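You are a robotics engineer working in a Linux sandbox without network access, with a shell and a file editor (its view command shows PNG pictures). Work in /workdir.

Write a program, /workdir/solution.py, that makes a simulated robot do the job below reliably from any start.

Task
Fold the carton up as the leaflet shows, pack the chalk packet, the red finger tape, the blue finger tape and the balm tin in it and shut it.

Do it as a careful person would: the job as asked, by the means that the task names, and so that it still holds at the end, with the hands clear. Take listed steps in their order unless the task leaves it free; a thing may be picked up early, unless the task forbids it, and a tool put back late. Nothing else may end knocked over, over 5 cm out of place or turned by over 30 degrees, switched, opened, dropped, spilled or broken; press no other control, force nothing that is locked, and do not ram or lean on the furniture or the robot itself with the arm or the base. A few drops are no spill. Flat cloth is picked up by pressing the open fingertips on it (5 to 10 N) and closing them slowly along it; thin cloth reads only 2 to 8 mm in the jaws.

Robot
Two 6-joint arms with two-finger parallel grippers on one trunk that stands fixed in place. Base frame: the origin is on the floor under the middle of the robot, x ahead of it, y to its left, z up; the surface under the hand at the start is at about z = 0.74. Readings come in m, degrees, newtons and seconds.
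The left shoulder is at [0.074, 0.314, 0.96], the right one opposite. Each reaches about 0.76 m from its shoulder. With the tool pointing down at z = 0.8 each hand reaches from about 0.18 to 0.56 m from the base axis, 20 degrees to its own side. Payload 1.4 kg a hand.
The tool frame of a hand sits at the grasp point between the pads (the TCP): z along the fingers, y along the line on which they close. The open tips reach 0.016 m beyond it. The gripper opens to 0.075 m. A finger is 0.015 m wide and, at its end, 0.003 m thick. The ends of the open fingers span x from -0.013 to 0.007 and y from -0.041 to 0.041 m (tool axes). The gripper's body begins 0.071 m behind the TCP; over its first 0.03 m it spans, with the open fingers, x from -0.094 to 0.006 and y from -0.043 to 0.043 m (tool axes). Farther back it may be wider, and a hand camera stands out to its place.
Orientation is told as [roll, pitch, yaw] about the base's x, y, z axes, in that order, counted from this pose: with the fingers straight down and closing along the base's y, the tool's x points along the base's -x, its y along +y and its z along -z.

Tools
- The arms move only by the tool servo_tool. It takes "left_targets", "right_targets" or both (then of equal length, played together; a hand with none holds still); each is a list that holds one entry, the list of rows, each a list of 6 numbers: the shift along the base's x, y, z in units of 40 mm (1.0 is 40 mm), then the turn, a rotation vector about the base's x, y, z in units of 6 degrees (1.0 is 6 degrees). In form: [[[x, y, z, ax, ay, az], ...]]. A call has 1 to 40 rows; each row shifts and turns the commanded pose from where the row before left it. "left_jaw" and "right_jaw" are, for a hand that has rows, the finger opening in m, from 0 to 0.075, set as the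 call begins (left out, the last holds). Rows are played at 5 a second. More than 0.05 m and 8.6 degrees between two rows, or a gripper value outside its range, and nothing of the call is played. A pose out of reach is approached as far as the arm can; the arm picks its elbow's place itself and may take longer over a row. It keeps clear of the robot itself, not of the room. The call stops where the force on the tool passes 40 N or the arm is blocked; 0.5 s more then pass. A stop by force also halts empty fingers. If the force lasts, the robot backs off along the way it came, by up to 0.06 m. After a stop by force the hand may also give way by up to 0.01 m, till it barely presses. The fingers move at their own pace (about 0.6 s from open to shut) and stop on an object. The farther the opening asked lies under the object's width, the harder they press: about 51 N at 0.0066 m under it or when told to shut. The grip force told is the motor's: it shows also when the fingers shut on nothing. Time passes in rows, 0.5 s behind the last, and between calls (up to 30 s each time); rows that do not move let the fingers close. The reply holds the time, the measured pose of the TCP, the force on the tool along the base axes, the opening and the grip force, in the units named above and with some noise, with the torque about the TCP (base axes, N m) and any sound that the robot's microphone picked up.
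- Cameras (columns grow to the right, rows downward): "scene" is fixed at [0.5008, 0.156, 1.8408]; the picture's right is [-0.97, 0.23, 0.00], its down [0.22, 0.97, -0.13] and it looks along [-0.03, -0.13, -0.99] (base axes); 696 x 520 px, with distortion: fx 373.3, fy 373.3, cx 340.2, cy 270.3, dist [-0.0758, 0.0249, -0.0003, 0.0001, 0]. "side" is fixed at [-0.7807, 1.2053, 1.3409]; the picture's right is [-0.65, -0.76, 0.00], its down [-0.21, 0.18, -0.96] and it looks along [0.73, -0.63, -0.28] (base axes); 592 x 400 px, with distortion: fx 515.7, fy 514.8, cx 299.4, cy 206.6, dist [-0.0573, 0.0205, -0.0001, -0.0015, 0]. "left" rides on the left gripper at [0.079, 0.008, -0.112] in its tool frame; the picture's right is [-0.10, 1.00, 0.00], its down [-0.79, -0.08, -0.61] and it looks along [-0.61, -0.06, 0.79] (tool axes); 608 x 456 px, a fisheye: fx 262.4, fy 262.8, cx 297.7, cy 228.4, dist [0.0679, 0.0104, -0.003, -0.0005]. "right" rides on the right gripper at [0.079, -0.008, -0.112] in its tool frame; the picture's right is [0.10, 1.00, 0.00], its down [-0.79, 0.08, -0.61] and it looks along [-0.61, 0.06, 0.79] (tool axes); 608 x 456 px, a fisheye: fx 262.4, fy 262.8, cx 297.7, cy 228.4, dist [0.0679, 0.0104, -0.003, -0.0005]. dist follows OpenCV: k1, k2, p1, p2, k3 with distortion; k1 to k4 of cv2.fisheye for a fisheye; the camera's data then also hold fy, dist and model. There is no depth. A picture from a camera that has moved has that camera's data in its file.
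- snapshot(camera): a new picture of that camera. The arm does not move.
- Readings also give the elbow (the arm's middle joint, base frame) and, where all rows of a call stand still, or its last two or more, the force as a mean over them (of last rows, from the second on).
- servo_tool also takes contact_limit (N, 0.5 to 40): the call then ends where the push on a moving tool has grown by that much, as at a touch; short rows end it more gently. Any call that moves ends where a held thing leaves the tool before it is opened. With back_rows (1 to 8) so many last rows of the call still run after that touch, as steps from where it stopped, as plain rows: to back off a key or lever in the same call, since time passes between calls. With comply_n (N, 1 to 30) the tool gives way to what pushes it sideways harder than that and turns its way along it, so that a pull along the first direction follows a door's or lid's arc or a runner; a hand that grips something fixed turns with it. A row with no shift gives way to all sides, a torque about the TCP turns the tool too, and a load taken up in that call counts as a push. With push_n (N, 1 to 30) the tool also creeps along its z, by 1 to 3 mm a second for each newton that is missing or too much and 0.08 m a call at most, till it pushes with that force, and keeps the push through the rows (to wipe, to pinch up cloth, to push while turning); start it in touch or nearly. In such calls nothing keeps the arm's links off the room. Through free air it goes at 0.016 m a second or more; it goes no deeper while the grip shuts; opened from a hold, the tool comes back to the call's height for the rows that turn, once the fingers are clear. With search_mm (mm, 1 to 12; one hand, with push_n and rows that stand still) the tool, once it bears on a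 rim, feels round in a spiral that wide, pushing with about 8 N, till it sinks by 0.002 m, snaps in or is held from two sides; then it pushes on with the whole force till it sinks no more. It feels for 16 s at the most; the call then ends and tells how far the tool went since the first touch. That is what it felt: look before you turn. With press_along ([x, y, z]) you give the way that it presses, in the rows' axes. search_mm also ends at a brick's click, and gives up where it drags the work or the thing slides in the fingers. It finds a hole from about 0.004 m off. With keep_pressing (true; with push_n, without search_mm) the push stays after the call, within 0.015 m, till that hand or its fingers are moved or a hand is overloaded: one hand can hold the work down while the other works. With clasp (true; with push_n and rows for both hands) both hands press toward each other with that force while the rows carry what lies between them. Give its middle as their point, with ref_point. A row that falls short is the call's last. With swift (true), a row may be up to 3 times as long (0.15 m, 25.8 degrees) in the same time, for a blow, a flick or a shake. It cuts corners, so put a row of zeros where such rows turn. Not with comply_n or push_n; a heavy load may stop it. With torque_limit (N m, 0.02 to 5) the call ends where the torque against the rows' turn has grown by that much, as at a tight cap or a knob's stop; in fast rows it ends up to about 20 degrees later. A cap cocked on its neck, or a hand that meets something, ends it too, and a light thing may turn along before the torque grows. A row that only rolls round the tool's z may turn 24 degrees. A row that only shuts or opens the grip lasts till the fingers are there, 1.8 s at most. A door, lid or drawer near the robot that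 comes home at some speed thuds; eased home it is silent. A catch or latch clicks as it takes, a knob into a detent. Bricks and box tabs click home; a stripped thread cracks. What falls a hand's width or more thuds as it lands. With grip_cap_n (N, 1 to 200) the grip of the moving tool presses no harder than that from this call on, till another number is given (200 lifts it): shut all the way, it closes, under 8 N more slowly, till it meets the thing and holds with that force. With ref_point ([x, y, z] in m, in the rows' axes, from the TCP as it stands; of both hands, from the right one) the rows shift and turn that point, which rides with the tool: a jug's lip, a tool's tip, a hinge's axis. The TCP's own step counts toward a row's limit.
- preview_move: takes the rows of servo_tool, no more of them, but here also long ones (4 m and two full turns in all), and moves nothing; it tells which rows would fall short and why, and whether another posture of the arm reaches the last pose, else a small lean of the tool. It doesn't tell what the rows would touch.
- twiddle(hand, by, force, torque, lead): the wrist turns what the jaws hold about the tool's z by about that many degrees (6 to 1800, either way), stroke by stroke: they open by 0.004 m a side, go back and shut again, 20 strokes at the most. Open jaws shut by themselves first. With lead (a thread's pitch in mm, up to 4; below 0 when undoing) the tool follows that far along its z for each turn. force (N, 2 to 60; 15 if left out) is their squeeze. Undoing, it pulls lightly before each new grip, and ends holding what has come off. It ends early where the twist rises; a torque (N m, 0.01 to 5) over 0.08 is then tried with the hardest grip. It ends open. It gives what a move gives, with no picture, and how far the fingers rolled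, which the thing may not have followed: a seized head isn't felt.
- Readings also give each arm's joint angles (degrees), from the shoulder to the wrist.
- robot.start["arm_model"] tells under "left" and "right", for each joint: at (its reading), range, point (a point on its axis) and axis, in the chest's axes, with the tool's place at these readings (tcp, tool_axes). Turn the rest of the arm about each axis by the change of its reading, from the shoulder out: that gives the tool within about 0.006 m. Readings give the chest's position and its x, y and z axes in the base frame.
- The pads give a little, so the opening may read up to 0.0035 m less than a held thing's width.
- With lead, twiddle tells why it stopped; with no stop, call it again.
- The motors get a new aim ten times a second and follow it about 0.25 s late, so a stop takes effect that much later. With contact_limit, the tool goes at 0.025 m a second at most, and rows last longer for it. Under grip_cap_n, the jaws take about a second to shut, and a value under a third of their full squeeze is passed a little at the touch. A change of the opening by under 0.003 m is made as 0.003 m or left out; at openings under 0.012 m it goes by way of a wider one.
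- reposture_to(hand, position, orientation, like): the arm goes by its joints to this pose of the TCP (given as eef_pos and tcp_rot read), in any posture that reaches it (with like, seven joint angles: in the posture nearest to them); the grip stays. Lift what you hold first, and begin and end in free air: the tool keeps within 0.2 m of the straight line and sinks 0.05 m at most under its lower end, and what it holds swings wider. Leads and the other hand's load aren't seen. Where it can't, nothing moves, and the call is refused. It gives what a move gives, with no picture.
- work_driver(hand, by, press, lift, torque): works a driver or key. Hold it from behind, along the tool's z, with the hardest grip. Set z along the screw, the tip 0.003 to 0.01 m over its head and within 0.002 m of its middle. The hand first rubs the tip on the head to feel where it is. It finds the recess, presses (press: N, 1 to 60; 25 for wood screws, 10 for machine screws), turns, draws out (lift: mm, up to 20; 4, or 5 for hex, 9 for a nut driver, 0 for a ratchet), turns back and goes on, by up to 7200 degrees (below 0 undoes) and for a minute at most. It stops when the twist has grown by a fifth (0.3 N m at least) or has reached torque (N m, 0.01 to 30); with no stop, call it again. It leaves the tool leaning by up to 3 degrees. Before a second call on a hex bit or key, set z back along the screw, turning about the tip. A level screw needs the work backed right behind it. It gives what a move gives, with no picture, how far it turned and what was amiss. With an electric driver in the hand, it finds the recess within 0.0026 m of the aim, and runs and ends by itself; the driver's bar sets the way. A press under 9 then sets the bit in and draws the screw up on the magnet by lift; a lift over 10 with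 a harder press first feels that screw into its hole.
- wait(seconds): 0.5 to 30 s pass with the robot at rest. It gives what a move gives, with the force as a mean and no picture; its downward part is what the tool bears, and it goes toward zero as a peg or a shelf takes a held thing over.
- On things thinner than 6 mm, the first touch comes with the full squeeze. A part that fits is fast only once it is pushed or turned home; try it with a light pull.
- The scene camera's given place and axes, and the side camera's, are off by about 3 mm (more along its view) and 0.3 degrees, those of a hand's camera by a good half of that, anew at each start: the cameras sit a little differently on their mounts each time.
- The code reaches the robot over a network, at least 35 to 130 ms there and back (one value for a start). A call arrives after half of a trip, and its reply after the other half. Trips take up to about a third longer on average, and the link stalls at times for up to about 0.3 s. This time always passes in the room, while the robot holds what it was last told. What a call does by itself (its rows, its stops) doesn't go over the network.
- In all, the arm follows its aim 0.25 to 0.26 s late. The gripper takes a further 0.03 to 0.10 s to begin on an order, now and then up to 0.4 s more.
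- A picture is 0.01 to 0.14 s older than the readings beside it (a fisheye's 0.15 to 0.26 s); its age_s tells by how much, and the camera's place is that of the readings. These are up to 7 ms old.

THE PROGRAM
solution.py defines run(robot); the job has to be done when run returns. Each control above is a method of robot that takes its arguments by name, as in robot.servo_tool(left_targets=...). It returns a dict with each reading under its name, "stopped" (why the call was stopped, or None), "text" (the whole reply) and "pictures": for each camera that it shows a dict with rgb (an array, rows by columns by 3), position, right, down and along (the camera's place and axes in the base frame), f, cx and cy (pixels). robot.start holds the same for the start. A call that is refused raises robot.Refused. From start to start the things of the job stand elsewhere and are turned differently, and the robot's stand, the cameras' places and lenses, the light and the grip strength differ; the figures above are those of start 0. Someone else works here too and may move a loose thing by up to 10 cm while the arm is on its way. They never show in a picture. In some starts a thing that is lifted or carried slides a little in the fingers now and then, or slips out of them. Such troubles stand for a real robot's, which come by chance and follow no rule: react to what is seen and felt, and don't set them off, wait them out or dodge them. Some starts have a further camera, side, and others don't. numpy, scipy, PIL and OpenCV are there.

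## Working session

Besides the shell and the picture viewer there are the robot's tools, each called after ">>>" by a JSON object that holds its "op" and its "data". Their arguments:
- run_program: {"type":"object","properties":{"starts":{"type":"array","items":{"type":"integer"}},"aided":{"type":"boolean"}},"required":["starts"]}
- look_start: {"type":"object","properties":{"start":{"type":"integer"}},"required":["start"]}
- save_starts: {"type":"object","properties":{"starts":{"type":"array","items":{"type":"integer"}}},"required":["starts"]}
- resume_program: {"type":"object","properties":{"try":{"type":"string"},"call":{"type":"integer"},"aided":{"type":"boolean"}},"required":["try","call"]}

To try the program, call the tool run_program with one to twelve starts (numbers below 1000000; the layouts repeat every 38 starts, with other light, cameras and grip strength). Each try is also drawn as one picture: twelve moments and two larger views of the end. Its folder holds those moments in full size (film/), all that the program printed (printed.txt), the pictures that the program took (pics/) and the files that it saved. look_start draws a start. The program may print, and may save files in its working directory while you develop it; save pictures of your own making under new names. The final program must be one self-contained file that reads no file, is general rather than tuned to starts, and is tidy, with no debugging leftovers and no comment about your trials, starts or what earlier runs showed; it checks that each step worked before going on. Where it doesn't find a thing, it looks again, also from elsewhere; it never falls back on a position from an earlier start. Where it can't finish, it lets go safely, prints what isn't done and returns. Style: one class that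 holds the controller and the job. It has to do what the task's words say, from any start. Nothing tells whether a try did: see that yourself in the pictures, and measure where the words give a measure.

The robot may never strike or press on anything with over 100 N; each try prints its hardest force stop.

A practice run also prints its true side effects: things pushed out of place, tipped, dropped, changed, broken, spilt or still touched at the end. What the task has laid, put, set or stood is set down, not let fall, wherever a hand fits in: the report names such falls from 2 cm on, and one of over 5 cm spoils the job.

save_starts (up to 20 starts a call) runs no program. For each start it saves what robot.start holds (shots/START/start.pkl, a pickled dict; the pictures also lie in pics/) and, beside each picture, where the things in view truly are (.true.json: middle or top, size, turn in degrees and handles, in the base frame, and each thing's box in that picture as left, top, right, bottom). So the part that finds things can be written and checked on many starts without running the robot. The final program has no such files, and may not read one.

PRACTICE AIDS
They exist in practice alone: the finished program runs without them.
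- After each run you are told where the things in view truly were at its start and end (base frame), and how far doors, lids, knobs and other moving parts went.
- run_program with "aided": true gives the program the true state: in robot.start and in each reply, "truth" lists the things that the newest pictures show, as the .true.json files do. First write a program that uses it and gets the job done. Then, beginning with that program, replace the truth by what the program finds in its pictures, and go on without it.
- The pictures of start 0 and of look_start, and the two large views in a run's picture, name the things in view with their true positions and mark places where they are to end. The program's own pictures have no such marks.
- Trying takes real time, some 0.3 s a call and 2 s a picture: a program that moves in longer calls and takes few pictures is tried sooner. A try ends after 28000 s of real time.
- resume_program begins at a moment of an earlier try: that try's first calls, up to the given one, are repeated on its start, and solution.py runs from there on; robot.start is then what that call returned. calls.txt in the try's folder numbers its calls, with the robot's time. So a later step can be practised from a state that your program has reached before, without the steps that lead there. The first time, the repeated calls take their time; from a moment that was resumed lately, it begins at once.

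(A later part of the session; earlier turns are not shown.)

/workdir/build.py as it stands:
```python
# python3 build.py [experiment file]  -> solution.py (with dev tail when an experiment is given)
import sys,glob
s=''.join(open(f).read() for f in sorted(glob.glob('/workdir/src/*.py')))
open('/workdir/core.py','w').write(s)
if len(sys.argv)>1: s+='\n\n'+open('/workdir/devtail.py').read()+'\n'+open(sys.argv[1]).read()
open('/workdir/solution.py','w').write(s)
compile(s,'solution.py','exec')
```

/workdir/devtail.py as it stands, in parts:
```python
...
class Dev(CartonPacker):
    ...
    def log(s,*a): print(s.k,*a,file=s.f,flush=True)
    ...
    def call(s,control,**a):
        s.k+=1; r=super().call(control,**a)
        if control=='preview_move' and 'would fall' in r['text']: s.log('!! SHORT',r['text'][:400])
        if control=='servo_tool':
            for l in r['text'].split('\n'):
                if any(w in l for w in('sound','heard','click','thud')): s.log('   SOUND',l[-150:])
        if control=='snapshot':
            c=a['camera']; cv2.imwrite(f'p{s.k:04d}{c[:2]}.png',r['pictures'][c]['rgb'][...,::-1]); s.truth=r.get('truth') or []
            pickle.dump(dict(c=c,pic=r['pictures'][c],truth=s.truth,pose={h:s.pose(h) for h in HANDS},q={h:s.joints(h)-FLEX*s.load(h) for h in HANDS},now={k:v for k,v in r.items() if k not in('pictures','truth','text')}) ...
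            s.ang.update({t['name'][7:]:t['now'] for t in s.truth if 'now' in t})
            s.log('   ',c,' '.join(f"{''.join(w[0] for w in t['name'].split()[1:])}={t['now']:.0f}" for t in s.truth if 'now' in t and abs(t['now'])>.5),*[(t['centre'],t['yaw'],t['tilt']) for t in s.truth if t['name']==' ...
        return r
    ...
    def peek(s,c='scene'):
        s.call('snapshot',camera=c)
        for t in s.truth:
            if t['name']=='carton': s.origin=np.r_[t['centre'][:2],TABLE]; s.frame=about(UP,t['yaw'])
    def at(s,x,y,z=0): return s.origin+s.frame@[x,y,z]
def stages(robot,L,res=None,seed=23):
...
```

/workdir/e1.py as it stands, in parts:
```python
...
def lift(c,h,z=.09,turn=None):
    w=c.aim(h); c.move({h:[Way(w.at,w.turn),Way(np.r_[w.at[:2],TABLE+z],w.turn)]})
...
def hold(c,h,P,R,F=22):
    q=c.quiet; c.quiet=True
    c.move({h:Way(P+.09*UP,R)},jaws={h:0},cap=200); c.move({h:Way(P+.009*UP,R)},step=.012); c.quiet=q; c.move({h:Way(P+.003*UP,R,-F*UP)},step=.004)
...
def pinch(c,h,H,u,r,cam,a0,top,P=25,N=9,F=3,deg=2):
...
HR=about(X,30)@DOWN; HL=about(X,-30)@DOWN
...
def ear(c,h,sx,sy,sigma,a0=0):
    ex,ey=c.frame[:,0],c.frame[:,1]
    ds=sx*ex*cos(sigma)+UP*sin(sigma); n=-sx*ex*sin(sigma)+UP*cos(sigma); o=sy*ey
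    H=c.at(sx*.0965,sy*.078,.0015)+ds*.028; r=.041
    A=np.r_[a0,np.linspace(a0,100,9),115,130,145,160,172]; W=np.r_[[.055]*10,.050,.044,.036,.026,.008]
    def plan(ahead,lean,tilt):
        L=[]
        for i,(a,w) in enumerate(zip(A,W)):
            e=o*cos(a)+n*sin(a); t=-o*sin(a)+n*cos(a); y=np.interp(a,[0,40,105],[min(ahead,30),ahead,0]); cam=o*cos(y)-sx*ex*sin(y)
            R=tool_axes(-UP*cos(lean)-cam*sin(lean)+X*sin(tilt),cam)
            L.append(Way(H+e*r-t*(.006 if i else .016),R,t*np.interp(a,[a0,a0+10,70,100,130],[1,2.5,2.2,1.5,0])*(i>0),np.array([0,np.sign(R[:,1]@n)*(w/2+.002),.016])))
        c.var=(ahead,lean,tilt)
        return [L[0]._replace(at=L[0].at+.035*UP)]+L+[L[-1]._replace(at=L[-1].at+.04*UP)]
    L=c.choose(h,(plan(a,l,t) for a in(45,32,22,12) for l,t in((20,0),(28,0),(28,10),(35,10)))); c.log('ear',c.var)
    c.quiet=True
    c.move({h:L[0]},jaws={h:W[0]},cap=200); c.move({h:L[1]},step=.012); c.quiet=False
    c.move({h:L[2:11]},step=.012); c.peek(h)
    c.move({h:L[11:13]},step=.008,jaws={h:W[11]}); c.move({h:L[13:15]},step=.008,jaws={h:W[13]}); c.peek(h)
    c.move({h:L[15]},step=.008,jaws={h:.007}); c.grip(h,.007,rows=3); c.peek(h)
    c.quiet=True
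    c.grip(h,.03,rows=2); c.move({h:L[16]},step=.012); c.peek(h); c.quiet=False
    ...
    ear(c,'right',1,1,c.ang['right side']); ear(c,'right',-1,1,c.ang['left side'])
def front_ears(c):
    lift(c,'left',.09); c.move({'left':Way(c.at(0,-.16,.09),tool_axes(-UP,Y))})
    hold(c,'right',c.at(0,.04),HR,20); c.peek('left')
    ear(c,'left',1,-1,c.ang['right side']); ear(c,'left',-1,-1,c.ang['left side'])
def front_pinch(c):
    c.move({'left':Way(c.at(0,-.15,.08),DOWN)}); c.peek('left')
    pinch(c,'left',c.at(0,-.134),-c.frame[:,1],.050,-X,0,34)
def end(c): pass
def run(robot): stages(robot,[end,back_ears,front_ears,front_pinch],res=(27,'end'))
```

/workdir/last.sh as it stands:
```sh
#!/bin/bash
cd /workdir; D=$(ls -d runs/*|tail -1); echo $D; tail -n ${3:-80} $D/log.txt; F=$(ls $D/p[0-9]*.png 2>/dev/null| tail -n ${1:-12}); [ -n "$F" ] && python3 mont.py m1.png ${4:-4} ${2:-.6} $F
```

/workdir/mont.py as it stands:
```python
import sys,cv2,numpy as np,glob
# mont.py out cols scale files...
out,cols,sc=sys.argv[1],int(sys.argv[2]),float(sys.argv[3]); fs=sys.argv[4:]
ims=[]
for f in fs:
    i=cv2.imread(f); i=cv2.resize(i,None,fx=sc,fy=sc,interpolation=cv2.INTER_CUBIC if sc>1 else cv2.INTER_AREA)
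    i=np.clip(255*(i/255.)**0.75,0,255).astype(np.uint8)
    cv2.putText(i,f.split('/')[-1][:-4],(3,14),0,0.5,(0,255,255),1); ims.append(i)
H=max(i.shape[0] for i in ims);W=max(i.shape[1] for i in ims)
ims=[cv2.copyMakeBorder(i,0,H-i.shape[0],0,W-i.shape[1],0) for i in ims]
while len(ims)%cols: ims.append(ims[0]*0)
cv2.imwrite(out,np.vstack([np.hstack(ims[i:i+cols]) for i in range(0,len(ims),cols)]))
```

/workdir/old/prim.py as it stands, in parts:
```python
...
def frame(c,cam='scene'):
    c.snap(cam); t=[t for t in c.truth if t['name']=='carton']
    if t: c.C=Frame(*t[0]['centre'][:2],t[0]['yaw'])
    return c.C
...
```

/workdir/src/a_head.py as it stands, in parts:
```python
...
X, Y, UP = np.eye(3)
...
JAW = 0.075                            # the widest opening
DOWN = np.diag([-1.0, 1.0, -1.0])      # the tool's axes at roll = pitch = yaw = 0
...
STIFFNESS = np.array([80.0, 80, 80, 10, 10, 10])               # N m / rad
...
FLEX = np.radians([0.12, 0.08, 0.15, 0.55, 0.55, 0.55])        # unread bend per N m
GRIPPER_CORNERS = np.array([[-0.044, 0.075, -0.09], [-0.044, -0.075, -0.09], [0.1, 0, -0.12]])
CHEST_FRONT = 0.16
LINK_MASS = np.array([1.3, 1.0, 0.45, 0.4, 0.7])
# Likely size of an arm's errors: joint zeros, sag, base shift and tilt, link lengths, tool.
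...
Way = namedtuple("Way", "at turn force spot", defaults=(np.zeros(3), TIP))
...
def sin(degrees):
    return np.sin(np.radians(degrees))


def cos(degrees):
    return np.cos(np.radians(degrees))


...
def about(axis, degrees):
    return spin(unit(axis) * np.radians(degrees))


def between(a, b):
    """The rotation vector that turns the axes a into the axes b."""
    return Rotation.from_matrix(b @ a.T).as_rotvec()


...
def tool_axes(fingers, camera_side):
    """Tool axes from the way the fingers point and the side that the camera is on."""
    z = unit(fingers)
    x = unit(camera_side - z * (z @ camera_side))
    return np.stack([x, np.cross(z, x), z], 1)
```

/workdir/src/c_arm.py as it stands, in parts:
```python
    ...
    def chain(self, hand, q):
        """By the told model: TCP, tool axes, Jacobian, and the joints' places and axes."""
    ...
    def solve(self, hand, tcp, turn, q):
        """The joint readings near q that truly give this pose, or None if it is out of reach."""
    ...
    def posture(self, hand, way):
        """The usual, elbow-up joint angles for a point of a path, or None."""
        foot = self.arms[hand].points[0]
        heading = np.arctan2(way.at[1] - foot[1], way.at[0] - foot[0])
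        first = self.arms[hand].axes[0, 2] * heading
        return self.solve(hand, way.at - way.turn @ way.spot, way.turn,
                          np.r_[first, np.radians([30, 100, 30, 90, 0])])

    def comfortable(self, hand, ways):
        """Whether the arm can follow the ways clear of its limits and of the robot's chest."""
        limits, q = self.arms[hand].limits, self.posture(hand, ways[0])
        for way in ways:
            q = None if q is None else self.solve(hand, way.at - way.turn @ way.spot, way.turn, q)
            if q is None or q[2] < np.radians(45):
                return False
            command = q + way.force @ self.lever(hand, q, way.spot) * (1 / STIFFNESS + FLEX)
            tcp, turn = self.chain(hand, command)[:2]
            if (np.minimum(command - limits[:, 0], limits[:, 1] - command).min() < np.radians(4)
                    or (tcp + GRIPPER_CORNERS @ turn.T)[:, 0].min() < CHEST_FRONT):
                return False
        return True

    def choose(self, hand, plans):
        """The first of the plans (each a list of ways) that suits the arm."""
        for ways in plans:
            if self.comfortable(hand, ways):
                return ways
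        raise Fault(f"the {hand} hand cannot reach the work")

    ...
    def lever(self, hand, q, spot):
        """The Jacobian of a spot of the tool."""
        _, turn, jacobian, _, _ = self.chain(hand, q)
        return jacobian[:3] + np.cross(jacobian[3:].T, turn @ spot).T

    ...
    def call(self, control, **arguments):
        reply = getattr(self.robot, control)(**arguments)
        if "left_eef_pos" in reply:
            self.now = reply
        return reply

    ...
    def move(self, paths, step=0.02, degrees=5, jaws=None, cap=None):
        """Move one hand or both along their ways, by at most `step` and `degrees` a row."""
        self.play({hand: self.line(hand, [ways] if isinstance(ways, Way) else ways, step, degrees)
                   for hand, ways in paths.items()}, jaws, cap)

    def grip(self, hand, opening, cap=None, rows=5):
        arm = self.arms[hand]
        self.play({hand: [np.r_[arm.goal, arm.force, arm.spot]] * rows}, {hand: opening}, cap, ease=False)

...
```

View /workdir/start0/pics/000_scene.png

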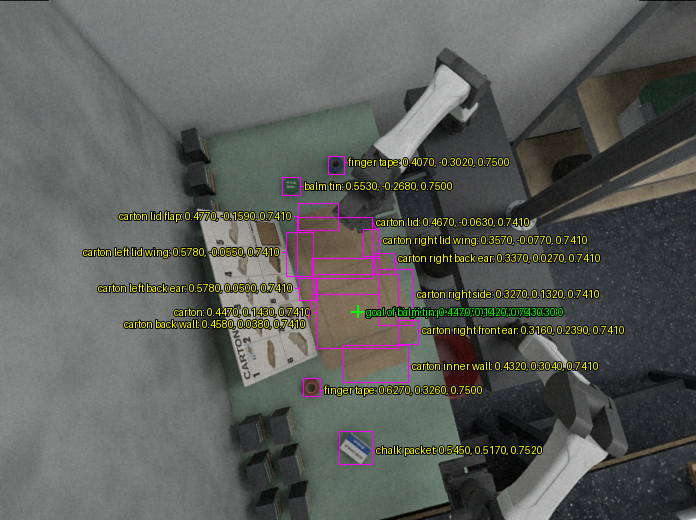

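View /workdir/m1.png

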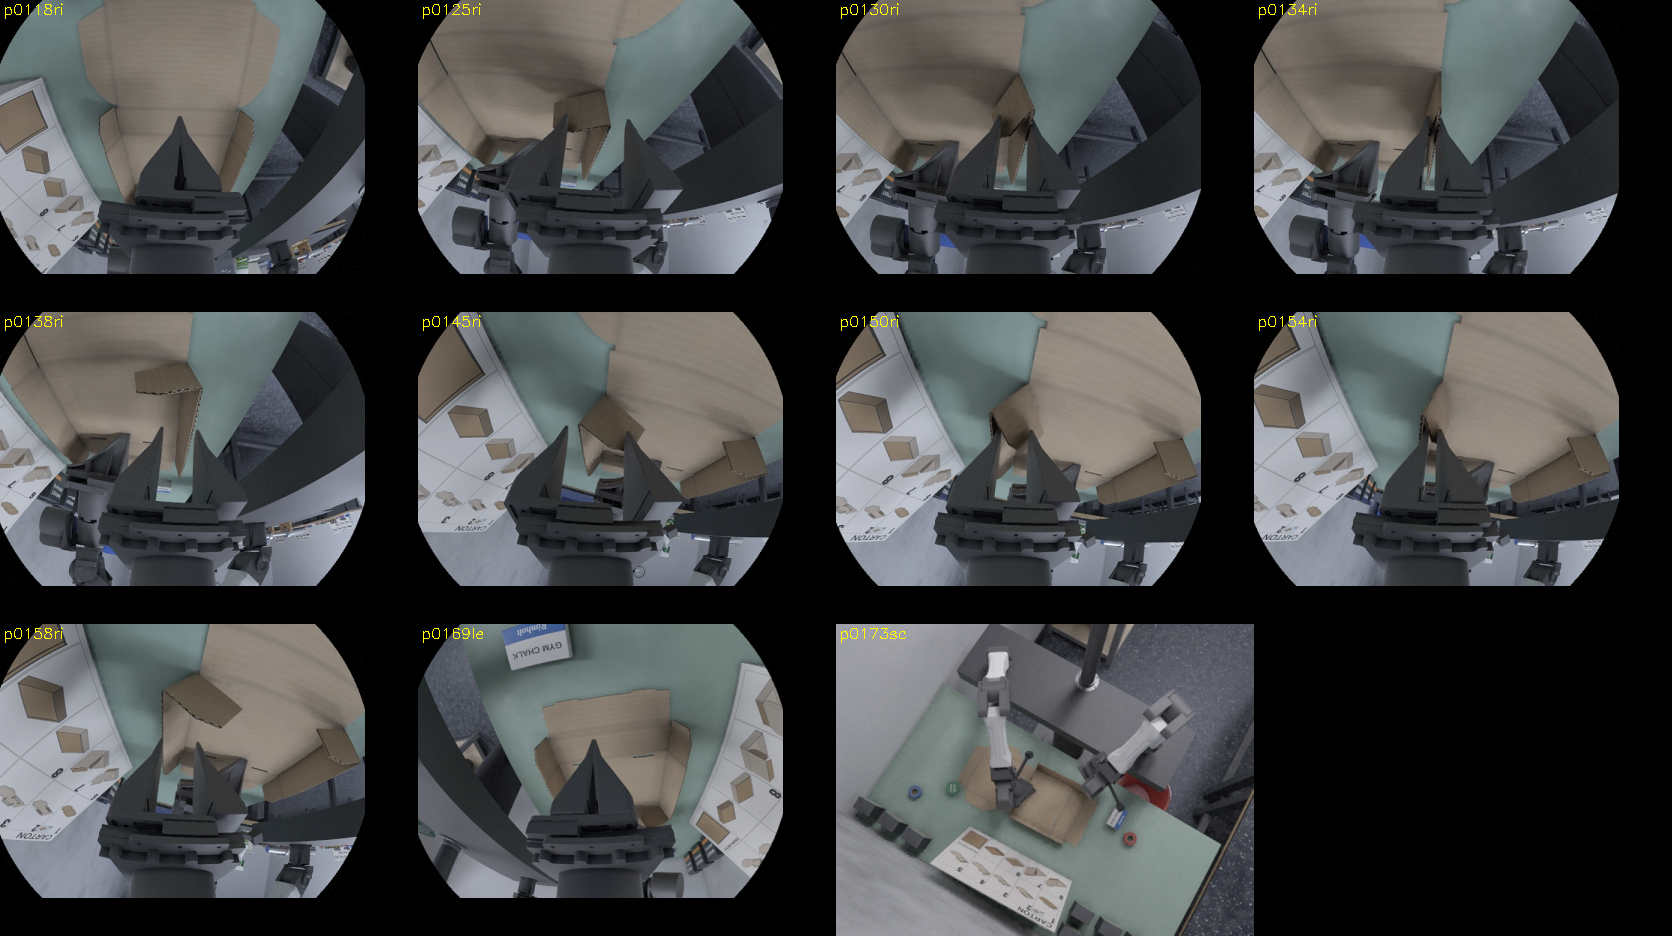

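```bash
cd /workdir && python3 - <<'E'
s=open('src/c_arm.py').read()
a=s.index('    def comfortable'); b=s.index('    def choose')
s=s[:a]+'''    def comfortable(self, hand, ways):
        """Whether the arm can follow the ways, clear of its limits and of the robot itself."""
        arm, q, rows = self.arms[hand], self.posture(hand, ways[0]), []
        tcp, turn = self.chain(hand, arm.command)[:2]
        for way in ways:
            q = None if q is None else self.solve(hand, way.at - way.turn @ way.spot, way.turn, q)
            if q is None or q[2] < np.radians(45):
                return False
            command = q + way.force @ self.lever(hand, q, way.spot) * (1 / STIFFNESS + FLEX)
            to, axes = self.chain(hand, command)[:2]
            if (np.minimum(command - arm.limits[:, 0], arm.limits[:, 1] - command).min() < np.radians(4)
                    or (to + GRIPPER_CORNERS @ axes.T)[:, 0].min() < CHEST_FRONT):
                return False
            rows.append(np.r_[(to - tcp) / 0.04, np.degrees(between(turn, axes)) / 6].tolist())
            tcp, turn = to, axes
        return "would fall" not in self.call("preview_move", **{hand + "_targets": [rows]})["text"]

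'''+s[b:]
open('src/c_arm.py','w').write(s)
s=open('x_prim.py').read()
a=s.index('def front_ears')
s=s[:a]+'''def front_ears(c):
    lift(c,'left',.09); c.move({'left':Way(c.at(0,-.16,.09),tool_axes(-UP,Y))})
    hold(c,'right',c.at(.015,0),HR,20); c.peek('left')
    ear(c,'left',1,-1,c.ang['right side']); ear(c,'left',-1,-1,c.ang['left side'])
def front_pinch(c):
    c.move({'left':Way(c.at(0,-.15,.08),DOWN)}); c.peek('left')
    for i in range(3):
        a=c.ang['wall top']+c.ang['inner wall']
        if a>15: break
        pinch(c,'left',c.at(0,-.134),-c.frame[:,1],.050,-X,a,34)
def chain_end(c,back=0):
    a=np.cumsum([c.ang[n] for n in('front wall','wall top','inner wall')]); L=np.array([.0492,.0067,.0466-back])
    return -.0815-L@cos(a),.0015+L@sin(a)
def front_up(c):
    h='left'; ex,ey=c.frame[:,0],c.frame[:,1]; y,z=chain_end(c); tilt=22
    R=tool_axes(ey*sin(tilt)-UP*cos(tilt),-X); T=np.array([0,np.sign(R[:,1]@-ey)*JAW/2,.016])
    p=c.at(0,y,max(z-.010,.003)); r=np.hypot(y+.0815,z); a0=np.degrees(np.arctan2(z,-y-.0815))
    c.move({h:Way(p-ey*.012+.05*UP,R,spot=T)},jaws={h:JAW},cap=200); c.move({h:Way(p-ey*.012,R,spot=T)},step=.012)
    rad=lambda a:-ey*cos(a)+UP*sin(a); tan=lambda a:ey*sin(a)+UP*cos(a)
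    L=[Way(p,R,ey*3,T)]
    for a in np.linspace(a0+4,100,16):
        L.append(Way(c.at(0,-.0815)+rad(a)*np.interp(a,[a0,a0+30,100],[r,.088,.08])-UP*np.interp(a,[a0,70],[.008,0]),R,-rad(a)*np.interp(a,[30,60],[3,0])+tan(a)*3*min(1,(a-a0)/10),T))
    c.move({h:L[:6]},step=.01); c.peek(h);c.move({h:L[6:11]},step=.01); c.peek(h); c.move({h:L[11:]},step=.01); c.peek(h)
    c.move({h:[Way(c.at(0,-.13,.085),R,spot=T),Way(c.at(0,-.15,.12),R,spot=T)]}); c.peek(h)
def front_roll(c):
    h='left'; ex,ey=c.frame[:,0],c.frame[:,1]; y,z=chain_end(c,.014); R=tool_axes(-UP,ex)
    B=lambda w:np.array([0,np.sign(R[:,1]@ey)*(w/2+.001),.016]); T=B(JAW)
    c.move({h:Way(c.at(0,y-.025,.12),R,spot=T)},jaws={h:JAW},cap=200); c.move({h:Way(c.at(0,y-.025,z),R,spot=T)},step=.012)
    def P(b,r=.038,F=5):
        t=ey*cos(b)-UP*sin(b); return Way(c.at(0,-.0815+.0067*min(1,b/180)+r*sin(b),.049+r*cos(b))-t*.003,R,t*F,T)
    c.move({h:[Way(c.at(0,y-.005,z),R,spot=T),P(0,.036,3)]},step=.01); c.peek(h)
    for bs in((15,30,45),(60,75,90),(105,120,135)):
        c.move({h:[P(b) for b in bs]},step=.008); c.peek(h)
    w=.045; c.move({h:P(150,.036,2)._replace(spot=B(w))},jaws={h:w},step=.006); c.peek(h)
    c.move({h:Way(c.at(0,-.078,.016),R)},jaws={h:.008},step=.006); c.grip(h,.004,cap=30,rows=5); c.peek(h)
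    c.grip(h,.04,cap=200); c.peek(h); lift(c,h,.1); c.peek(h)
'''
open('x_prim.py','w').write(s)
E
cat x_prim.py > e1.py; cat >> e1.py <<'E'
def run(robot): stages(robot,[front_ears,front_pinch,front_up,front_roll],res=(30,'front_ears'))
E
python3 build.py e1.py; grep -n "####" runs/030*/log.txt
```

```text
1:107 #### stage end
2:107 #### stage back_ears
27:158 #### stage front_ears
```

>>> {"op": "resume_program", "data": {"try": "runs/030_start23", "call": 158, "aided": true}}

```text
start 23: the program ran to its end; ended at 232 s after 16 calls; force stops 0; side effects: kit box is still touched; kit box left back ear is still touched; picture: runs/031_start23/film.png
truly, at the start (base frame, m): carton middle [0.348, 0.058, 0.741], turned -174.0 degrees; chalk packet middle [0.317, 0.348, 0.752], turned -179.0 degrees; carton inside top [0.348, 0.057, 0.743], turned -174.0 degrees; finger tape middle [0.357, 0.425, 0.75], turned -7.0 degrees; finger tape middle [0.62, -0.343, 0.75], turned 4.0 degrees; balm tin middle [0.534, -0.228, 0.75], turned 34.0 degrees; carton inner wall middle [0.332, 0.219, 0.741], turned to -0.0 degrees (shut 90.0, open 0.0); carton wall top middle [0.335, 0.192, 0.741], turned to -0.0 degrees (shut 90.0, open 0.0); carton front wall middle [0.338, 0.164, 0.741], turned to -0.0 degrees (shut 90.0, open 0.0); carton left front ear middle [0.458, 0.177, 0.741], turned to -0.0 degrees (shut 90.0, open 0.0); carton right back ear middle [0.238, -0.059, 0.741], turned to 0.0 degrees (shut 90.0, open 0.0); carton right front ear middle [0.217, 0.153, 0.741], turned to -0.0 degrees (shut 90.0, open 0.0); carton right lid wing middle [0.259, -0.162, 0.741], turned to 0.0 degrees (shut 90.0, open 0.0); carton back wall middle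 [0.359, -0.047, 0.741], turned to -0.0 degrees (shut 90.0, open 0.0); carton right side middle [0.228, 0.046, 0.741], turned to 0.0 degrees (shut 90.0, open 0.0); carton lid middle [0.369, -0.148, 0.741], turned to 0.0 degrees (shut 90.0, open 0.0)
truly, at the end (base frame, m): carton middle [0.391, 0.082, 0.741], turned -176.0 degrees; chalk packet middle [0.317, 0.348, 0.752], turned -179.0 degrees; carton inside top [0.391, 0.08, 0.743], turned -176.0 degrees; finger tape middle [0.357, 0.425, 0.75], turned -7.0 degrees; finger tape middle [0.62, -0.343, 0.75], turned 4.0 degrees; balm tin middle [0.534, -0.228, 0.75], turned 34.0 degrees; carton right front ear middle [0.28, 0.182, 0.765], turned to -0.7 degrees (shut 90.0, open 0.0); carton right side middle [0.287, 0.075, 0.765], turned to 73.3 degrees (shut 90.0, open 0.0); carton right back ear middle [0.318, 0.001, 0.773], turned to 95.5 degrees (shut 90.0, open 0.0); carton back wall middle [0.398, -0.024, 0.741], turned to 0.0 degrees (shut 90.0, open 0.0); carton front wall middle [0.384, 0.188, 0.742], turned to 0.0 degrees (shut 90.0, open 0.0); carton left back ear middle [0.481, 0.005, 0.776], turned to 81.5 degrees (shut 90.0, open 0.0); carton left side middle [0.5, 0.089, 0.763], turned to 59.3 degrees (shut 90.0, open 0.0); carton wall top middle [0.382, 0.215, 0.742], turned to -0.0 degrees (shut 90.0, open 0.0); carton inner wall middle [0.38, 0.243, 0.742], turned to -0.0 degrees (shut 90.0, open 0.0); carton left front ear middle [0.493, 0.196, 0.762], turned to -1.3 degrees (shut 90.0, open 0.0)
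truly, parts that move: carton inner wall turns from 90 (shut) to 0 (open) degrees: -0 at the start, -0 to -0 on the way, -0 at the end; carton wall top turns from 90 (shut) to 0 (open) degrees: -0 at the start, -0 to -0 on the way, -0 at the end; carton front wall turns from 90 (shut) to 0 (open) degrees: -0 at the start, -0 to -0 on the way, 0 at the end; carton left front ear turns from 90 (shut) to 0 (open) degrees: -0 at the start, -1.3 to -0 on the way, -1.3 at the end; carton right back ear turns from 90 (shut) to 0 (open) degrees: 0 at the start, -0.7 to 172 on the way, 95.5 at the end; carton right front ear turns from 90 (shut) to 0 (open) degrees: -0 at the start, -0.7 to -0 on the way, -0.7 at the end; carton right lid wing turns from 90 (shut) to 0 (open) degrees: 0 at the start, 0 to 0.1 on the way, 0.1 at the end; carton back wall turns from 90 (shut) to 0 (open) degrees: -0 at the start, -0 to -0 on the way, 0 at the end
```

```bash
cd /workdir && ./last.sh 20 .5 90 5
```

```text
runs/031_start23
158 #### stage front_ears
160 l [387. 131. 831.] err [ 1.  -0.2  0.9] dr [-1.  0.  1.] F [-0. -1. -3.] w 0.0 g 37.6
162 l [375. 242. 828.] err [-3.5  0.9 -2.2] dr [0. 0. 1.] F [ 0. -0.  1.] w 0.0 g 37.0
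168 r [370.  82. 747.] err [-4.8  1.5  4.4] dr [1. 1. 0.] F [ -0.  -1. -21.] w 0.0 g 37.1
169     left rs=73 rbe=96 lbe=82 ls=59 rfe=-1 lfe=-1 ([0.391, 0.082, 0.741], -176.0, 0)
170 ear (32, 20, 0)
173 !! SHORT left hand would fall short: row 3, 4, 5 (row 3: the arm would meet the robot's body; short by 0.005 m and 0.0 degrees; no clear posture reaches the last pose from here; it does with the tool turned by [7.0, 12.0, -5.0] degrees about the base axes)
173 EXC [('stages', 333), ('front_ears', 437), ('ear', 424), ('move', 242), ('play', 316), ('play', 279)] Fault('a move would fall short')
174     scene rfe=-1 rs=73 rbe=96 lbe=82 ls=59 lfe=-1 ([0.391, 0.082, 0.741], -176.0, 0)
```

View /workdir/m1.png

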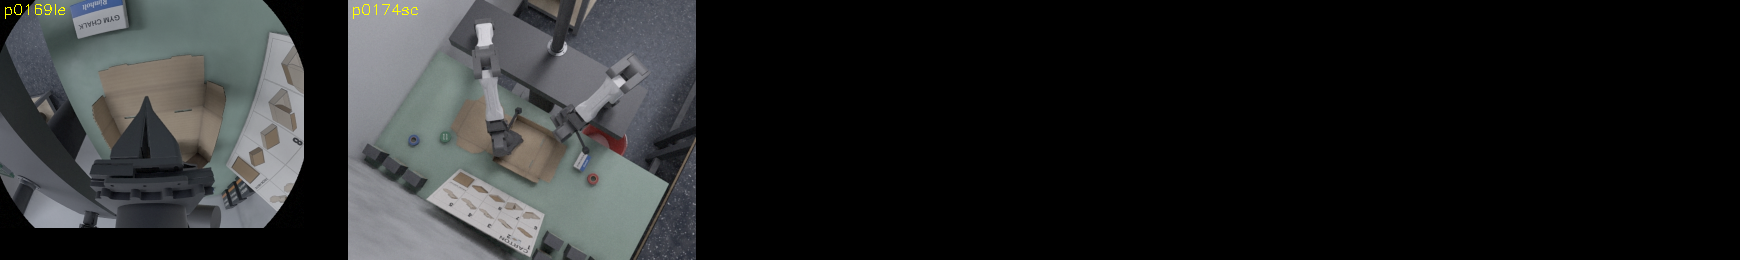

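```bash
cd /workdir && grep "ear (" runs/030*/log.txt; python3 - <<'E'
s=open('src/c_arm.py').read()
s=s.replace('''            to, axes = self.chain(hand, command)[:2]
            if (np.minimum''','''            to, axes = self.chain(hand, command)[:2]
            to = to - CHEST_MARGIN * X * (to[0] < 0.35)
            if (np.minimum''')
open('src/c_arm.py','w').write(s)
s=open('src/a_head.py').read()
s=s.replace("CHEST_FRONT = 0.16\n","CHEST_FRONT, CHEST_MARGIN = 0.15, 0.01\n")
open('src/a_head.py','w').write(s)
s=open('x_prim.py').read()
s=s.replace("hold(c,'right',c.at(.015,0),HR,20)","hold(c,'right',c.at(0,.108),HR,24)")
s=s.replace("for a in(45,32,22,12) for l,t in((20,0),(28,0),(28,10),(35,10))","for a in(45,32,22,12,0) for l,t in((20,0),(28,0),(28,10),(20,-6))")
s=s.replace("def front_up(c):\n","def front_up(c):\n    lift(c,'right',.1); hold(c,'right',c.at(.01,.005),about(X,16)@DOWN,20); c.peek('left')\n")
open('x_prim.py','w').write(s)
E
cat x_prim.py > e1.py; cat >> e1.py <<'E'
def run(robot): stages(robot,[front_ears,front_pinch,front_up,front_roll],res=(30,'front_ears'))
E
python3 build.py e1.py
```

```text
118 ear (45, 20, 0)
138 ear (45, 28, 10)
169 ear (32, 20, 0)
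```

>>> {"op": "resume_program", "data": {"try": "runs/030_start23", "call": 158, "aided": true}}

```text
start 23: the program ran to its end; ended at 233 s after 16 calls; force stops 0; side effects: kit box back is still touched; picture: runs/032_start23/film.png
truly, at the start (base frame, m): carton middle [0.348, 0.058, 0.741], turned -174.0 degrees; chalk packet middle [0.317, 0.348, 0.752], turned -179.0 degrees; carton inside top [0.348, 0.057, 0.743], turned -174.0 degrees; finger tape middle [0.357, 0.425, 0.75], turned -7.0 degrees; finger tape middle [0.62, -0.343, 0.75], turned 4.0 degrees; balm tin middle [0.534, -0.228, 0.75], turned 34.0 degrees; carton inner wall middle [0.332, 0.219, 0.741], turned to -0.0 degrees (shut 90.0, open 0.0); carton wall top middle [0.335, 0.192, 0.741], turned to -0.0 degrees (shut 90.0, open 0.0); carton front wall middle [0.338, 0.164, 0.741], turned to -0.0 degrees (shut 90.0, open 0.0); carton left front ear middle [0.458, 0.177, 0.741], turned to -0.0 degrees (shut 90.0, open 0.0); carton right back ear middle [0.238, -0.059, 0.741], turned to 0.0 degrees (shut 90.0, open 0.0); carton right front ear middle [0.217, 0.153, 0.741], turned to -0.0 degrees (shut 90.0, open 0.0); carton right lid wing middle [0.259, -0.162, 0.741], turned to 0.0 degrees (shut 90.0, open 0.0); carton back wall middle [0.359, -0.047, 0.741], turned to -0.0 degrees (shut 90.0, open 0.0); carton right side middle [0.228, 0.046, 0.741], turned to 0.0 degrees (shut 90.0, open 0.0); carton lid middle [0.369, -0.148, 0.741], turned to 0.0 degrees (shut 90.0, open 0.0)
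truly, at the end (base frame, m): carton middle [0.39, 0.082, 0.741], turned -176.0 degrees; chalk packet middle [0.317, 0.348, 0.752], turned -179.0 degrees; carton inside top [0.39, 0.08, 0.743], turned -176.0 degrees; finger tape middle [0.357, 0.425, 0.75], turned -7.0 degrees; finger tape middle [0.62, -0.343, 0.75], turned 4.0 degrees; balm tin middle [0.534, -0.228, 0.75], turned 34.0 degrees; carton back wall middle [0.397, -0.025, 0.741], turned to -0.0 degrees (shut 90.0, open 0.0); carton right front ear middle [0.28, 0.182, 0.765], turned to -0.7 degrees (shut 90.0, open 0.0); carton right back ear middle [0.318, 0.001, 0.773], turned to 95.5 degrees (shut 90.0, open 0.0); carton lid middle [0.403, -0.125, 0.742], turned to 0.1 degrees (shut 90.0, open 0.0); carton left back ear middle [0.481, 0.008, 0.777], turned to 87.6 degrees (shut 90.0, open 0.0); carton right lid wing middle [0.293, -0.136, 0.742], turned to 0.1 degrees (shut 90.0, open 0.0); carton left lid wing middle [0.514, -0.121, 0.742], turned to 0.1 degrees (shut 90.0, open 0.0); carton right side middle [0.287, 0.075, 0.765], turned to 73.3 degrees (shut 90.0, open 0.0); carton wall top middle [0.382, 0.215, 0.742], turned to -0.0 degrees (shut 90.0, open 0.0); carton inner wall middle [0.38, 0.243, 0.742], turned to -0.0 degrees (shut 90.0, open 0.0)
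truly, parts that move: carton inner wall turns from 90 (shut) to 0 (open) degrees: -0 at the start, -0 to -0 on the way, -0 at the end; carton wall top turns from 90 (shut) to 0 (open) degrees: -0 at the start, -0 to -0 on the way, -0 at the end; carton front wall turns from 90 (shut) to 0 (open) degrees: -0 at the start, -0 to -0 on the way, 0 at the end; carton left front ear turns from 90 (shut) to 0 (open) degrees: -0 at the start, -1.3 to -0 on the way, -1.3 at the end; carton right back ear turns from 90 (shut) to 0 (open) degrees: 0 at the start, 0 to 95.5 on the way, 95.5 at the end; carton right front ear turns from 90 (shut) to 0 (open) degrees: -0 at the start, -0.7 to -0 on the way, -0.7 at the end; carton right lid wing turns from 90 (shut) to 0 (open) degrees: 0 at the start, 0 to 0.1 on the way, 0.1 at the end; carton back wall turns from 90 (shut) to 0 (open) degrees: -0 at the start, -0 to -0 on the way, -0 at the end
```

```bash
cd /workdir && ./last.sh 25 .5 110 5
```

```text
runs/032_start23
158 #### stage front_ears
160 l [387. 131. 831.] err [ 0.9 -0.2  1. ] dr [-1.  0.  1.] F [-1. -1. -3.] w 0.0 g 37.1
162 l [376. 242. 828.] err [-3.2  0.4 -2.4] dr [0. 0. 1.] F [ 0. -0.  1.] w 0.0 g 37.3
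168 r [391. -27. 742.] err [-7.  -1.5 -0.6] dr [ 1.  1. -0.] F [ -1.  -1. -26.] w 0.0 g 36.8
169     left rbe=96 lbe=88 rfe=-1 ([0.39, 0.082, 0.741], -176.0, 0)
170 ear (32, 20, 0)
173 !! SHORT left hand would fall short: row 3, 4, 5 (row 3: the arm would meet the robot's body; short by 0.006 m and 0.0 degrees; no clear posture reaches the last pose from here; it does with the tool turned by [7.0, 12.0, -5.0] degrees about the base axes)
173 EXC [('stages', 334), ('front_ears', 438), ('ear', 425), ('move', 243), ('play', 317), ('play', 280)] Fault('a move would fall short')
174     scene rfe=-1 rbe=96 lbe=88 rs=73 ([0.39, 0.082, 0.741], -176.0, 0)
```

View /workdir/m1.png

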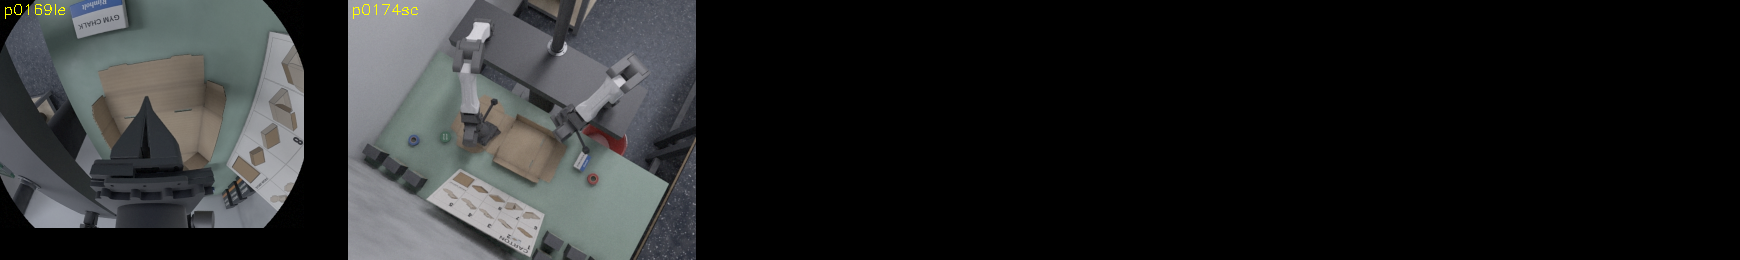

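```bash
cd /workdir && tail -8 runs/032*/calls.txt | cut -c1-600; cat runs/032*/printed.txt | tail -5
```

```text
167 226.6 s preview_move
168 229.4 s servo_tool
169 229.4 s snapshot
170 229.6 s preview_move
171 229.7 s preview_move
172 232.4 s servo_tool
173 232.5 s preview_move
174 232.5 s snapshot
```

```bash
cd /workdir && python3 - <<'E'
s=open('x_prim.py').read()
s=s.replace("    L=c.choose(h,(plan(a,l,t)","    c.grip(h,W[0],cap=200)\n    L=c.choose(h,(plan(a,l,t)")
open('x_prim.py','w').write(s)
s=open('devtail.py').read()
s=s.replace("s.log('!! SHORT',r['text'][:400])","s.log('!! SHORT',r['text'][:160])")
open('devtail.py','w').write(s)
E
cat x_prim.py > e1.py; cat >> e1.py <<'E'
def run(robot): stages(robot,[front_ears,front_pinch,front_up,front_roll],res=(30,'front_ears'))
E
python3 build.py e1.py
```

```text
(no output)
```

>>> {"op": "resume_program", "data": {"try": "runs/030_start23", "call": 158, "aided": true}}

```text
start 23: the program ran to its end; ended at 267 s after 52 calls; force stops 0; side effects: kit box back is still touched; kit box left side is still touched; picture: runs/033_start23/film.png
truly, at the start (base frame, m): carton middle [0.348, 0.058, 0.741], turned -174.0 degrees; chalk packet middle [0.317, 0.348, 0.752], turned -179.0 degrees; carton inside top [0.348, 0.057, 0.743], turned -174.0 degrees; finger tape middle [0.357, 0.425, 0.75], turned -7.0 degrees; finger tape middle [0.62, -0.343, 0.75], turned 4.0 degrees; balm tin middle [0.534, -0.228, 0.75], turned 34.0 degrees; carton inner wall middle [0.332, 0.219, 0.741], turned to -0.0 degrees (shut 90.0, open 0.0); carton wall top middle [0.335, 0.192, 0.741], turned to -0.0 degrees (shut 90.0, open 0.0); carton front wall middle [0.338, 0.164, 0.741], turned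 to -0.0 degrees (shut 90.0, open 0.0); carton left front ear middle [0.458, 0.177, 0.741], turned to -0.0 degrees (shut 90.0, open 0.0); carton right back ear middle [0.238, -0.059, 0.741], turned to 0.0 degrees (shut 90.0, open 0.0); carton right front ear middle [0.217, 0.153, 0.741], turned to -0.0 degrees (shut 90.0, open 0.0); carton right lid wing middle [0.259, -0.162, 0.741], turned to 0.0 degrees (shut 90.0, open 0.0); carton back wall middle [0.359, -0.047, 0.741], turned to -0.0 degrees (shut 90.0, open 0.0); carton right side middle [0.228, 0.046, 0.741], turned to 0.0 degrees (shut 90.0, open 0.0); carton lid middle [0.369, -0.148, 0.741], turned to 0.0 degrees (shut 90.0, open 0.0)
truly, at the end (base frame, m): carton middle [0.39, 0.082, 0.741], turned -176.0 degrees; chalk packet middle [0.317, 0.348, 0.752], turned -179.0 degrees; carton inside top [0.39, 0.08, 0.743], turned -176.0 degrees; finger tape middle [0.357, 0.425, 0.75], turned -7.0 degrees; finger tape middle [0.62, -0.343, 0.75], turned 4.0 degrees; balm tin middle [0.534, -0.228, 0.75], turned 34.0 degrees; carton back wall middle [0.397, -0.025, 0.741], turned to -0.0 degrees (shut 90.0, open 0.0); carton left side middle [0.495, 0.088, 0.765], turned to 70.0 degrees (shut 90.0, open 0.0); carton left front ear middle [0.489, 0.196, 0.764], turned to -1.4 degrees (shut 90.0, open 0.0); carton right back ear middle [0.317, 0.001, 0.773], turned to 95.3 degrees (shut 90.0, open 0.0); carton lid middle [0.403, -0.125, 0.742], turned to 0.1 degrees (shut 90.0, open 0.0); carton left back ear middle [0.474, 0.007, 0.774], turned to 87.5 degrees (shut 90.0, open 0.0); carton front wall middle [0.383, 0.188, 0.742], turned to 0.0 degrees (shut 90.0, open 0.0); carton right lid wing middle [0.293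, -0.136, 0.742], turned to 0.1 degrees (shut 90.0, open 0.0); carton wall top middle [0.381, 0.215, 0.742], turned to -0.0 degrees (shut 90.0, open 0.0); carton left lid wing middle [0.514, -0.121, 0.742], turned to 0.1 degrees (shut 90.0, open 0.0)
truly, parts that move: carton inner wall turns from 90 (shut) to 0 (open) degrees: -0 at the start, -0 to -0 on the way, -0 at the end; carton wall top turns from 90 (shut) to 0 (open) degrees: -0 at the start, -0 to -0 on the way, -0 at the end; carton front wall turns from 90 (shut) to 0 (open) degrees: -0 at the start, -0 to -0 on the way, 0 at the end; carton left front ear turns from 90 (shut) to 0 (open) degrees: -0 at the start, -2.6 to -0 on the way, -1.4 at the end; carton right back ear turns from 90 (shut) to 0 (open) degrees: 0 at the start, 0 to 95.5 on the way, 95.3 at the end; carton right front ear turns from 90 (shut) to 0 (open) degrees: -0 at the start, -0.7 to 172 on the way, 94.4 at the end; carton right lid wing turns from 90 (shut) to 0 (open) degrees: 0 at the start, 0 to 0.1 on the way, 0.1 at the end; carton back wall turns from 90 (shut) to 0 (open) degrees: -0 at the start, -0 to 2.4 on the way, -0 at the end
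```

```bash
cd /workdir && ./last.sh 25 .5 110 5
```

```text
runs/033_start23
158 #### stage front_ears
160 l [387. 131. 831.] err [ 0.9 -0.2  1. ] dr [-1.  0.  1.] F [-1. -1. -3.] w 0.0 g 37.1
162 l [375. 242. 828.] err [-3.8  0.4 -2.3] dr [0. 1. 1.] F [0. 0. 0.] w 0.0 g 37.3
168 r [391. -26. 742.] err [-6.8 -0.7 -0.6] dr [ 1.  1. -0.] F [ -1.  -1. -25.] w 0.0 g 37.4
169     left rbe=96 lbe=88 rfe=-1 ([0.39, 0.082, 0.741], -176.0, 0)
170 l [377. 242. 828.] err [-2.3  0.8 -1.5] dr [ 0.  0. -0.] F [-0. -0.  0.] w 55.4 g 0.1
171 !! SHORT left hand would fall short: row 2 (row 2: the arm would meet the robot's body; short by 0.02 m and 0.0 degrees; another posture of the arm reaches the last pose
172 !! SHORT left hand would fall short: row 2 (row 2: the arm would meet the robot's body; short by 0.009 m and 0.0 degrees; another posture of the arm reaches the last pos
173 ear (32, 20, -6)
179 l [320. 150. 782.] err [ 0.  -3.9  1.5] dr [-1.  0. -1.] F [ 0. -1. -2.] w 55.4 g 0.0
180     left bw=2 rfe=106 rbe=95 rs=88 lbe=88 ([0.39, 0.081, 0.745], -176.0, 2)
182 l [316. 137. 775.] err [ 0.   3.6 -3. ] dr [1. 0. 0.] F [-0. -0.  1.] w 44.5 g 0.0
184 l [303. 122. 772.] err [ 1.6  4.7 -1.8] dr [1. 0. 0.] F [-0. -1. -0.] w 25.6 g 0.2
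185     left rfe=153 rs=72 rbe=95 lbe=88 ([0.39, 0.082, 0.741], -176.0, 0)
187 l [303. 121. 774.] err [9.2 7.2 2.4] dr [ 2. -1.  1.] F [-1. -2. -3.] w 7.4 g 18.9
188 l [304. 121. 774.] err [9.6 6.9 2.6] dr [ 2. -1.  1.] F [-1. -2. -4.] w 7.4 g 18.6
189     left rfe=172 rs=92 rbe=95 lbe=88 ([0.39, 0.082, 0.741], -176.0, 0)
193     left rfe=94 rs=72 rbe=95 lbe=88 ([0.39, 0.082, 0.741], -176.0, 0)
194 l [299. 117. 814.] err [4.8 3.3 2.7] dr [ 1. -1.  1.] F [-0. -1. -2.] w 55.4 g 0.0
195 ear (45, 20, 0)
201 l [464. 155. 788.] err [ 3.6 -9.   1.3] dr [-2. -0. -0.] F [ 0. -0. -1.] w 55.4 g 0.1
202     left lfe=-1 rbe=95 ls=57 lbe=88 ([0.39, 0.082, 0.741], -176.0, 0)
204 l [469. 140. 784.] err [ 2.5 -3.7  0.1] dr [-1. -0. -0.] F [-0.  1. -1.] w 44.5 g 0.0
206 l [486. 131. 776.] err [4.4 0.6 0.3] dr [-0. -1.  0.] F [-0. -0. -0.] w 26.2 g 0.0
207     left ls=57 lfe=-1 rbe=95 lbe=88 ([0.39, 0.082, 0.741], -176.0, 0)
209 EXC [('stages', 334), ('front_ears', 439), ('ear', 429), ('move', 243), ('play', 317), ('play', 287)] Fault('stopped in row 1 (left hand): the held thing left the tool; the commanded pose is now the measured one')
210     scene ls=70 lfe=-1 rbe=95 lbe=88 ([0.39, 0.082, 0.741], -176.0, 0)
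```

```bash
cd /workdir
python3 - <<'E'
s=open('x_prim.py').read()
s=s.replace("ear(c,'left',1,-1,c.ang['right side']); ear(c,'left',-1,-1,c.ang['left side'])","ear(c,'left',1,-1,c.ang['right side']); c.peek(); ear(c,'left',-1,-1,58)")
open('x_prim.py','w').write(s)
E
cat x_prim.py > e1.py; cat >> e1.py <<'E'
def run(robot): stages(robot,[front_ears,front_pinch,front_up,front_roll],res=(30,'front_ears'))
E
python3 build.py e1.py
```

```text
(no output)
```

>>> {"op": "resume_program", "data": {"try": "runs/030_start23", "call": 158, "aided": true}}

```text
start 23: the program ran to its end; ended at 247 s after 31 calls; force stops 0; side effects: kit box back is still touched; kit box right side is still touched; kit box right front ear is still touched; picture: runs/034_start23/film.png
truly, at the start (base frame, m): carton middle [0.348, 0.058, 0.741], turned -174.0 degrees; chalk packet middle [0.317, 0.348, 0.752], turned -179.0 degrees; carton inside top [0.348, 0.057, 0.743], turned -174.0 degrees; finger tape middle [0.357, 0.425, 0.75], turned -7.0 degrees; finger tape middle [0.62, -0.343, 0.75], turned 4.0 degrees; balm tin middle [0.534, -0.228, 0.75], turned 34.0 degrees; carton inner wall middle [0.332, 0.219, 0.741], turned to -0.0 degrees (shut 90.0, open 0.0); carton wall top middle [0.335, 0.192, 0.741], turned to -0.0 degrees (shut 90.0, open 0.0); carton front wall middle [0.338, 0.164, 0.741], turned to -0.0 degrees (shut 90.0, open 0.0); carton left front ear middle [0.458, 0.177, 0.741], turned to -0.0 degrees (shut 90.0, open 0.0); carton right back ear middle [0.238, -0.059, 0.741], turned to 0.0 degrees (shut 90.0, open 0.0); carton right front ear middle [0.217, 0.153, 0.741], turned to -0.0 degrees (shut 90.0, open 0.0); carton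 right lid wing middle [0.259, -0.162, 0.741], turned to 0.0 degrees (shut 90.0, open 0.0); carton back wall middle [0.359, -0.047, 0.741], turned to -0.0 degrees (shut 90.0, open 0.0); carton right side middle [0.228, 0.046, 0.741], turned to 0.0 degrees (shut 90.0, open 0.0); carton lid middle [0.369, -0.148, 0.741], turned to 0.0 degrees (shut 90.0, open 0.0)
truly, at the end (base frame, m): carton middle [0.39, 0.082, 0.741], turned -176.0 degrees; chalk packet middle [0.317, 0.348, 0.752], turned -179.0 degrees; carton inside top [0.39, 0.08, 0.743], turned -176.0 degrees; finger tape middle [0.357, 0.425, 0.75], turned -7.0 degrees; finger tape middle [0.62, -0.343, 0.75], turned 4.0 degrees; balm tin middle [0.534, -0.228, 0.75], turned 34.0 degrees; carton back wall middle [0.397, -0.024, 0.741], turned to -0.0 degrees (shut 90.0, open 0.0); carton right front ear middle [0.296, 0.125, 0.766], turned to 172.0 degrees (shut 90.0, open 0.0); carton right side middle [0.295, 0.075, 0.766], turned to 92.1 degrees (shut 90.0, open 0.0); carton right back ear middle [0.327, 0.002, 0.765], turned to 95.4 degrees (shut 90.0, open 0.0); carton lid middle [0.403, -0.125, 0.742], turned to 0.0 degrees (shut 90.0, open 0.0); carton left back ear middle [0.481, 0.008, 0.777], turned to 87.5 degrees (shut 90.0, open 0.0); carton front wall middle [0.383, 0.188, 0.742], turned to 0.0 degrees (shut 90.0, open 0.0); carton wall top middle [0.382, 0.215, 0.742], turned to -0.0 degrees (shut 90.0, open 0.0); carton right lid wing middle [0.293, -0.135, 0.742], turned to 0.1 degrees (shut 90.0, open 0.0); carton left lid wing middle [0.514, -0.121, 0.742], turned to 0.1 degrees (shut 90.0, open 0.0)
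truly, parts that move: carton inner wall turns from 90 (shut) to 0 (open) degrees: -0 at the start, -0 to -0 on the way, -0 at the end; carton wall top turns from 90 (shut) to 0 (open) degrees: -0 at the start, -0 to -0 on the way, -0 at the end; carton front wall turns from 90 (shut) to 0 (open) degrees: -0 at the start, -0 to -0 on the way, 0 at the end; carton left front ear turns from 90 (shut) to 0 (open) degrees: -0 at the start, -1.3 to -0 on the way, -1.3 at the end; carton right back ear turns from 90 (shut) to 0 (open) degrees: 0 at the start, 0 to 95.5 on the way, 95.4 at the end; carton right front ear turns from 90 (shut) to 0 (open) degrees: -0 at the start, -0.7 to 172 on the way, 172 at the end; carton right lid wing turns from 90 (shut) to 0 (open) degrees: 0 at the start, 0 to 0.1 on the way, 0.1 at the end; carton back wall turns from 90 (shut) to 0 (open) degrees: -0 at the start, -0 to 2.1 on the way, -0 at the end
```

```bash
cd /workdir && ./last.sh 20 .55 200 5 | tail -n +20
```

```text
(no output)
```

View /workdir/m1.png

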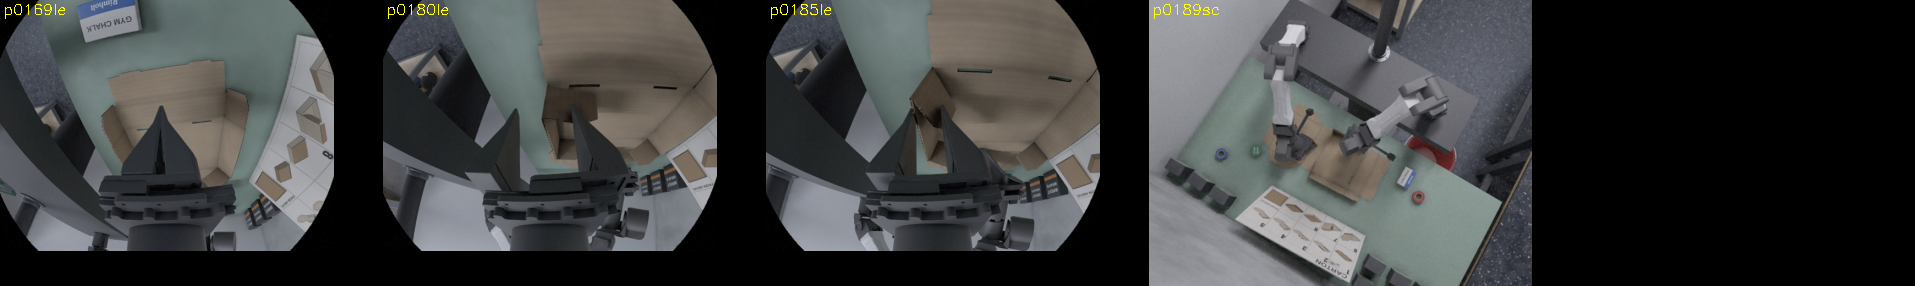

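```bash
cd /workdir && tail -5 runs/034*/log.txt
```

```text
184 l [303. 121. 772.] err [ 1.   3.5 -2.4] dr [1. 0. 0.] F [-0. -0.  1.] w 24.0 g 0.1
185     left rfe=156 rs=72 rbe=95 lbe=88 ([0.39, 0.082, 0.741], -176.0, 0)
187 l [303. 121. 774.] err [8.9 7.  2.8] dr [ 2. -2.  1.] F [-1. -2. -3.] w 7.7 g 17.4
188 EXC [('stages', 334), ('front_ears', 439), ('ear', 429), ('grip', 248), ('play', 317), ('play', 287)] Fault('stopped in row 3 (left hand): the held thing left the tool; the commanded pose is now the measured one')
189     scene rfe=172 rs=92 rbe=95 lbe=88 ([0.39, 0.082, 0.742], -176.0, 0)
```

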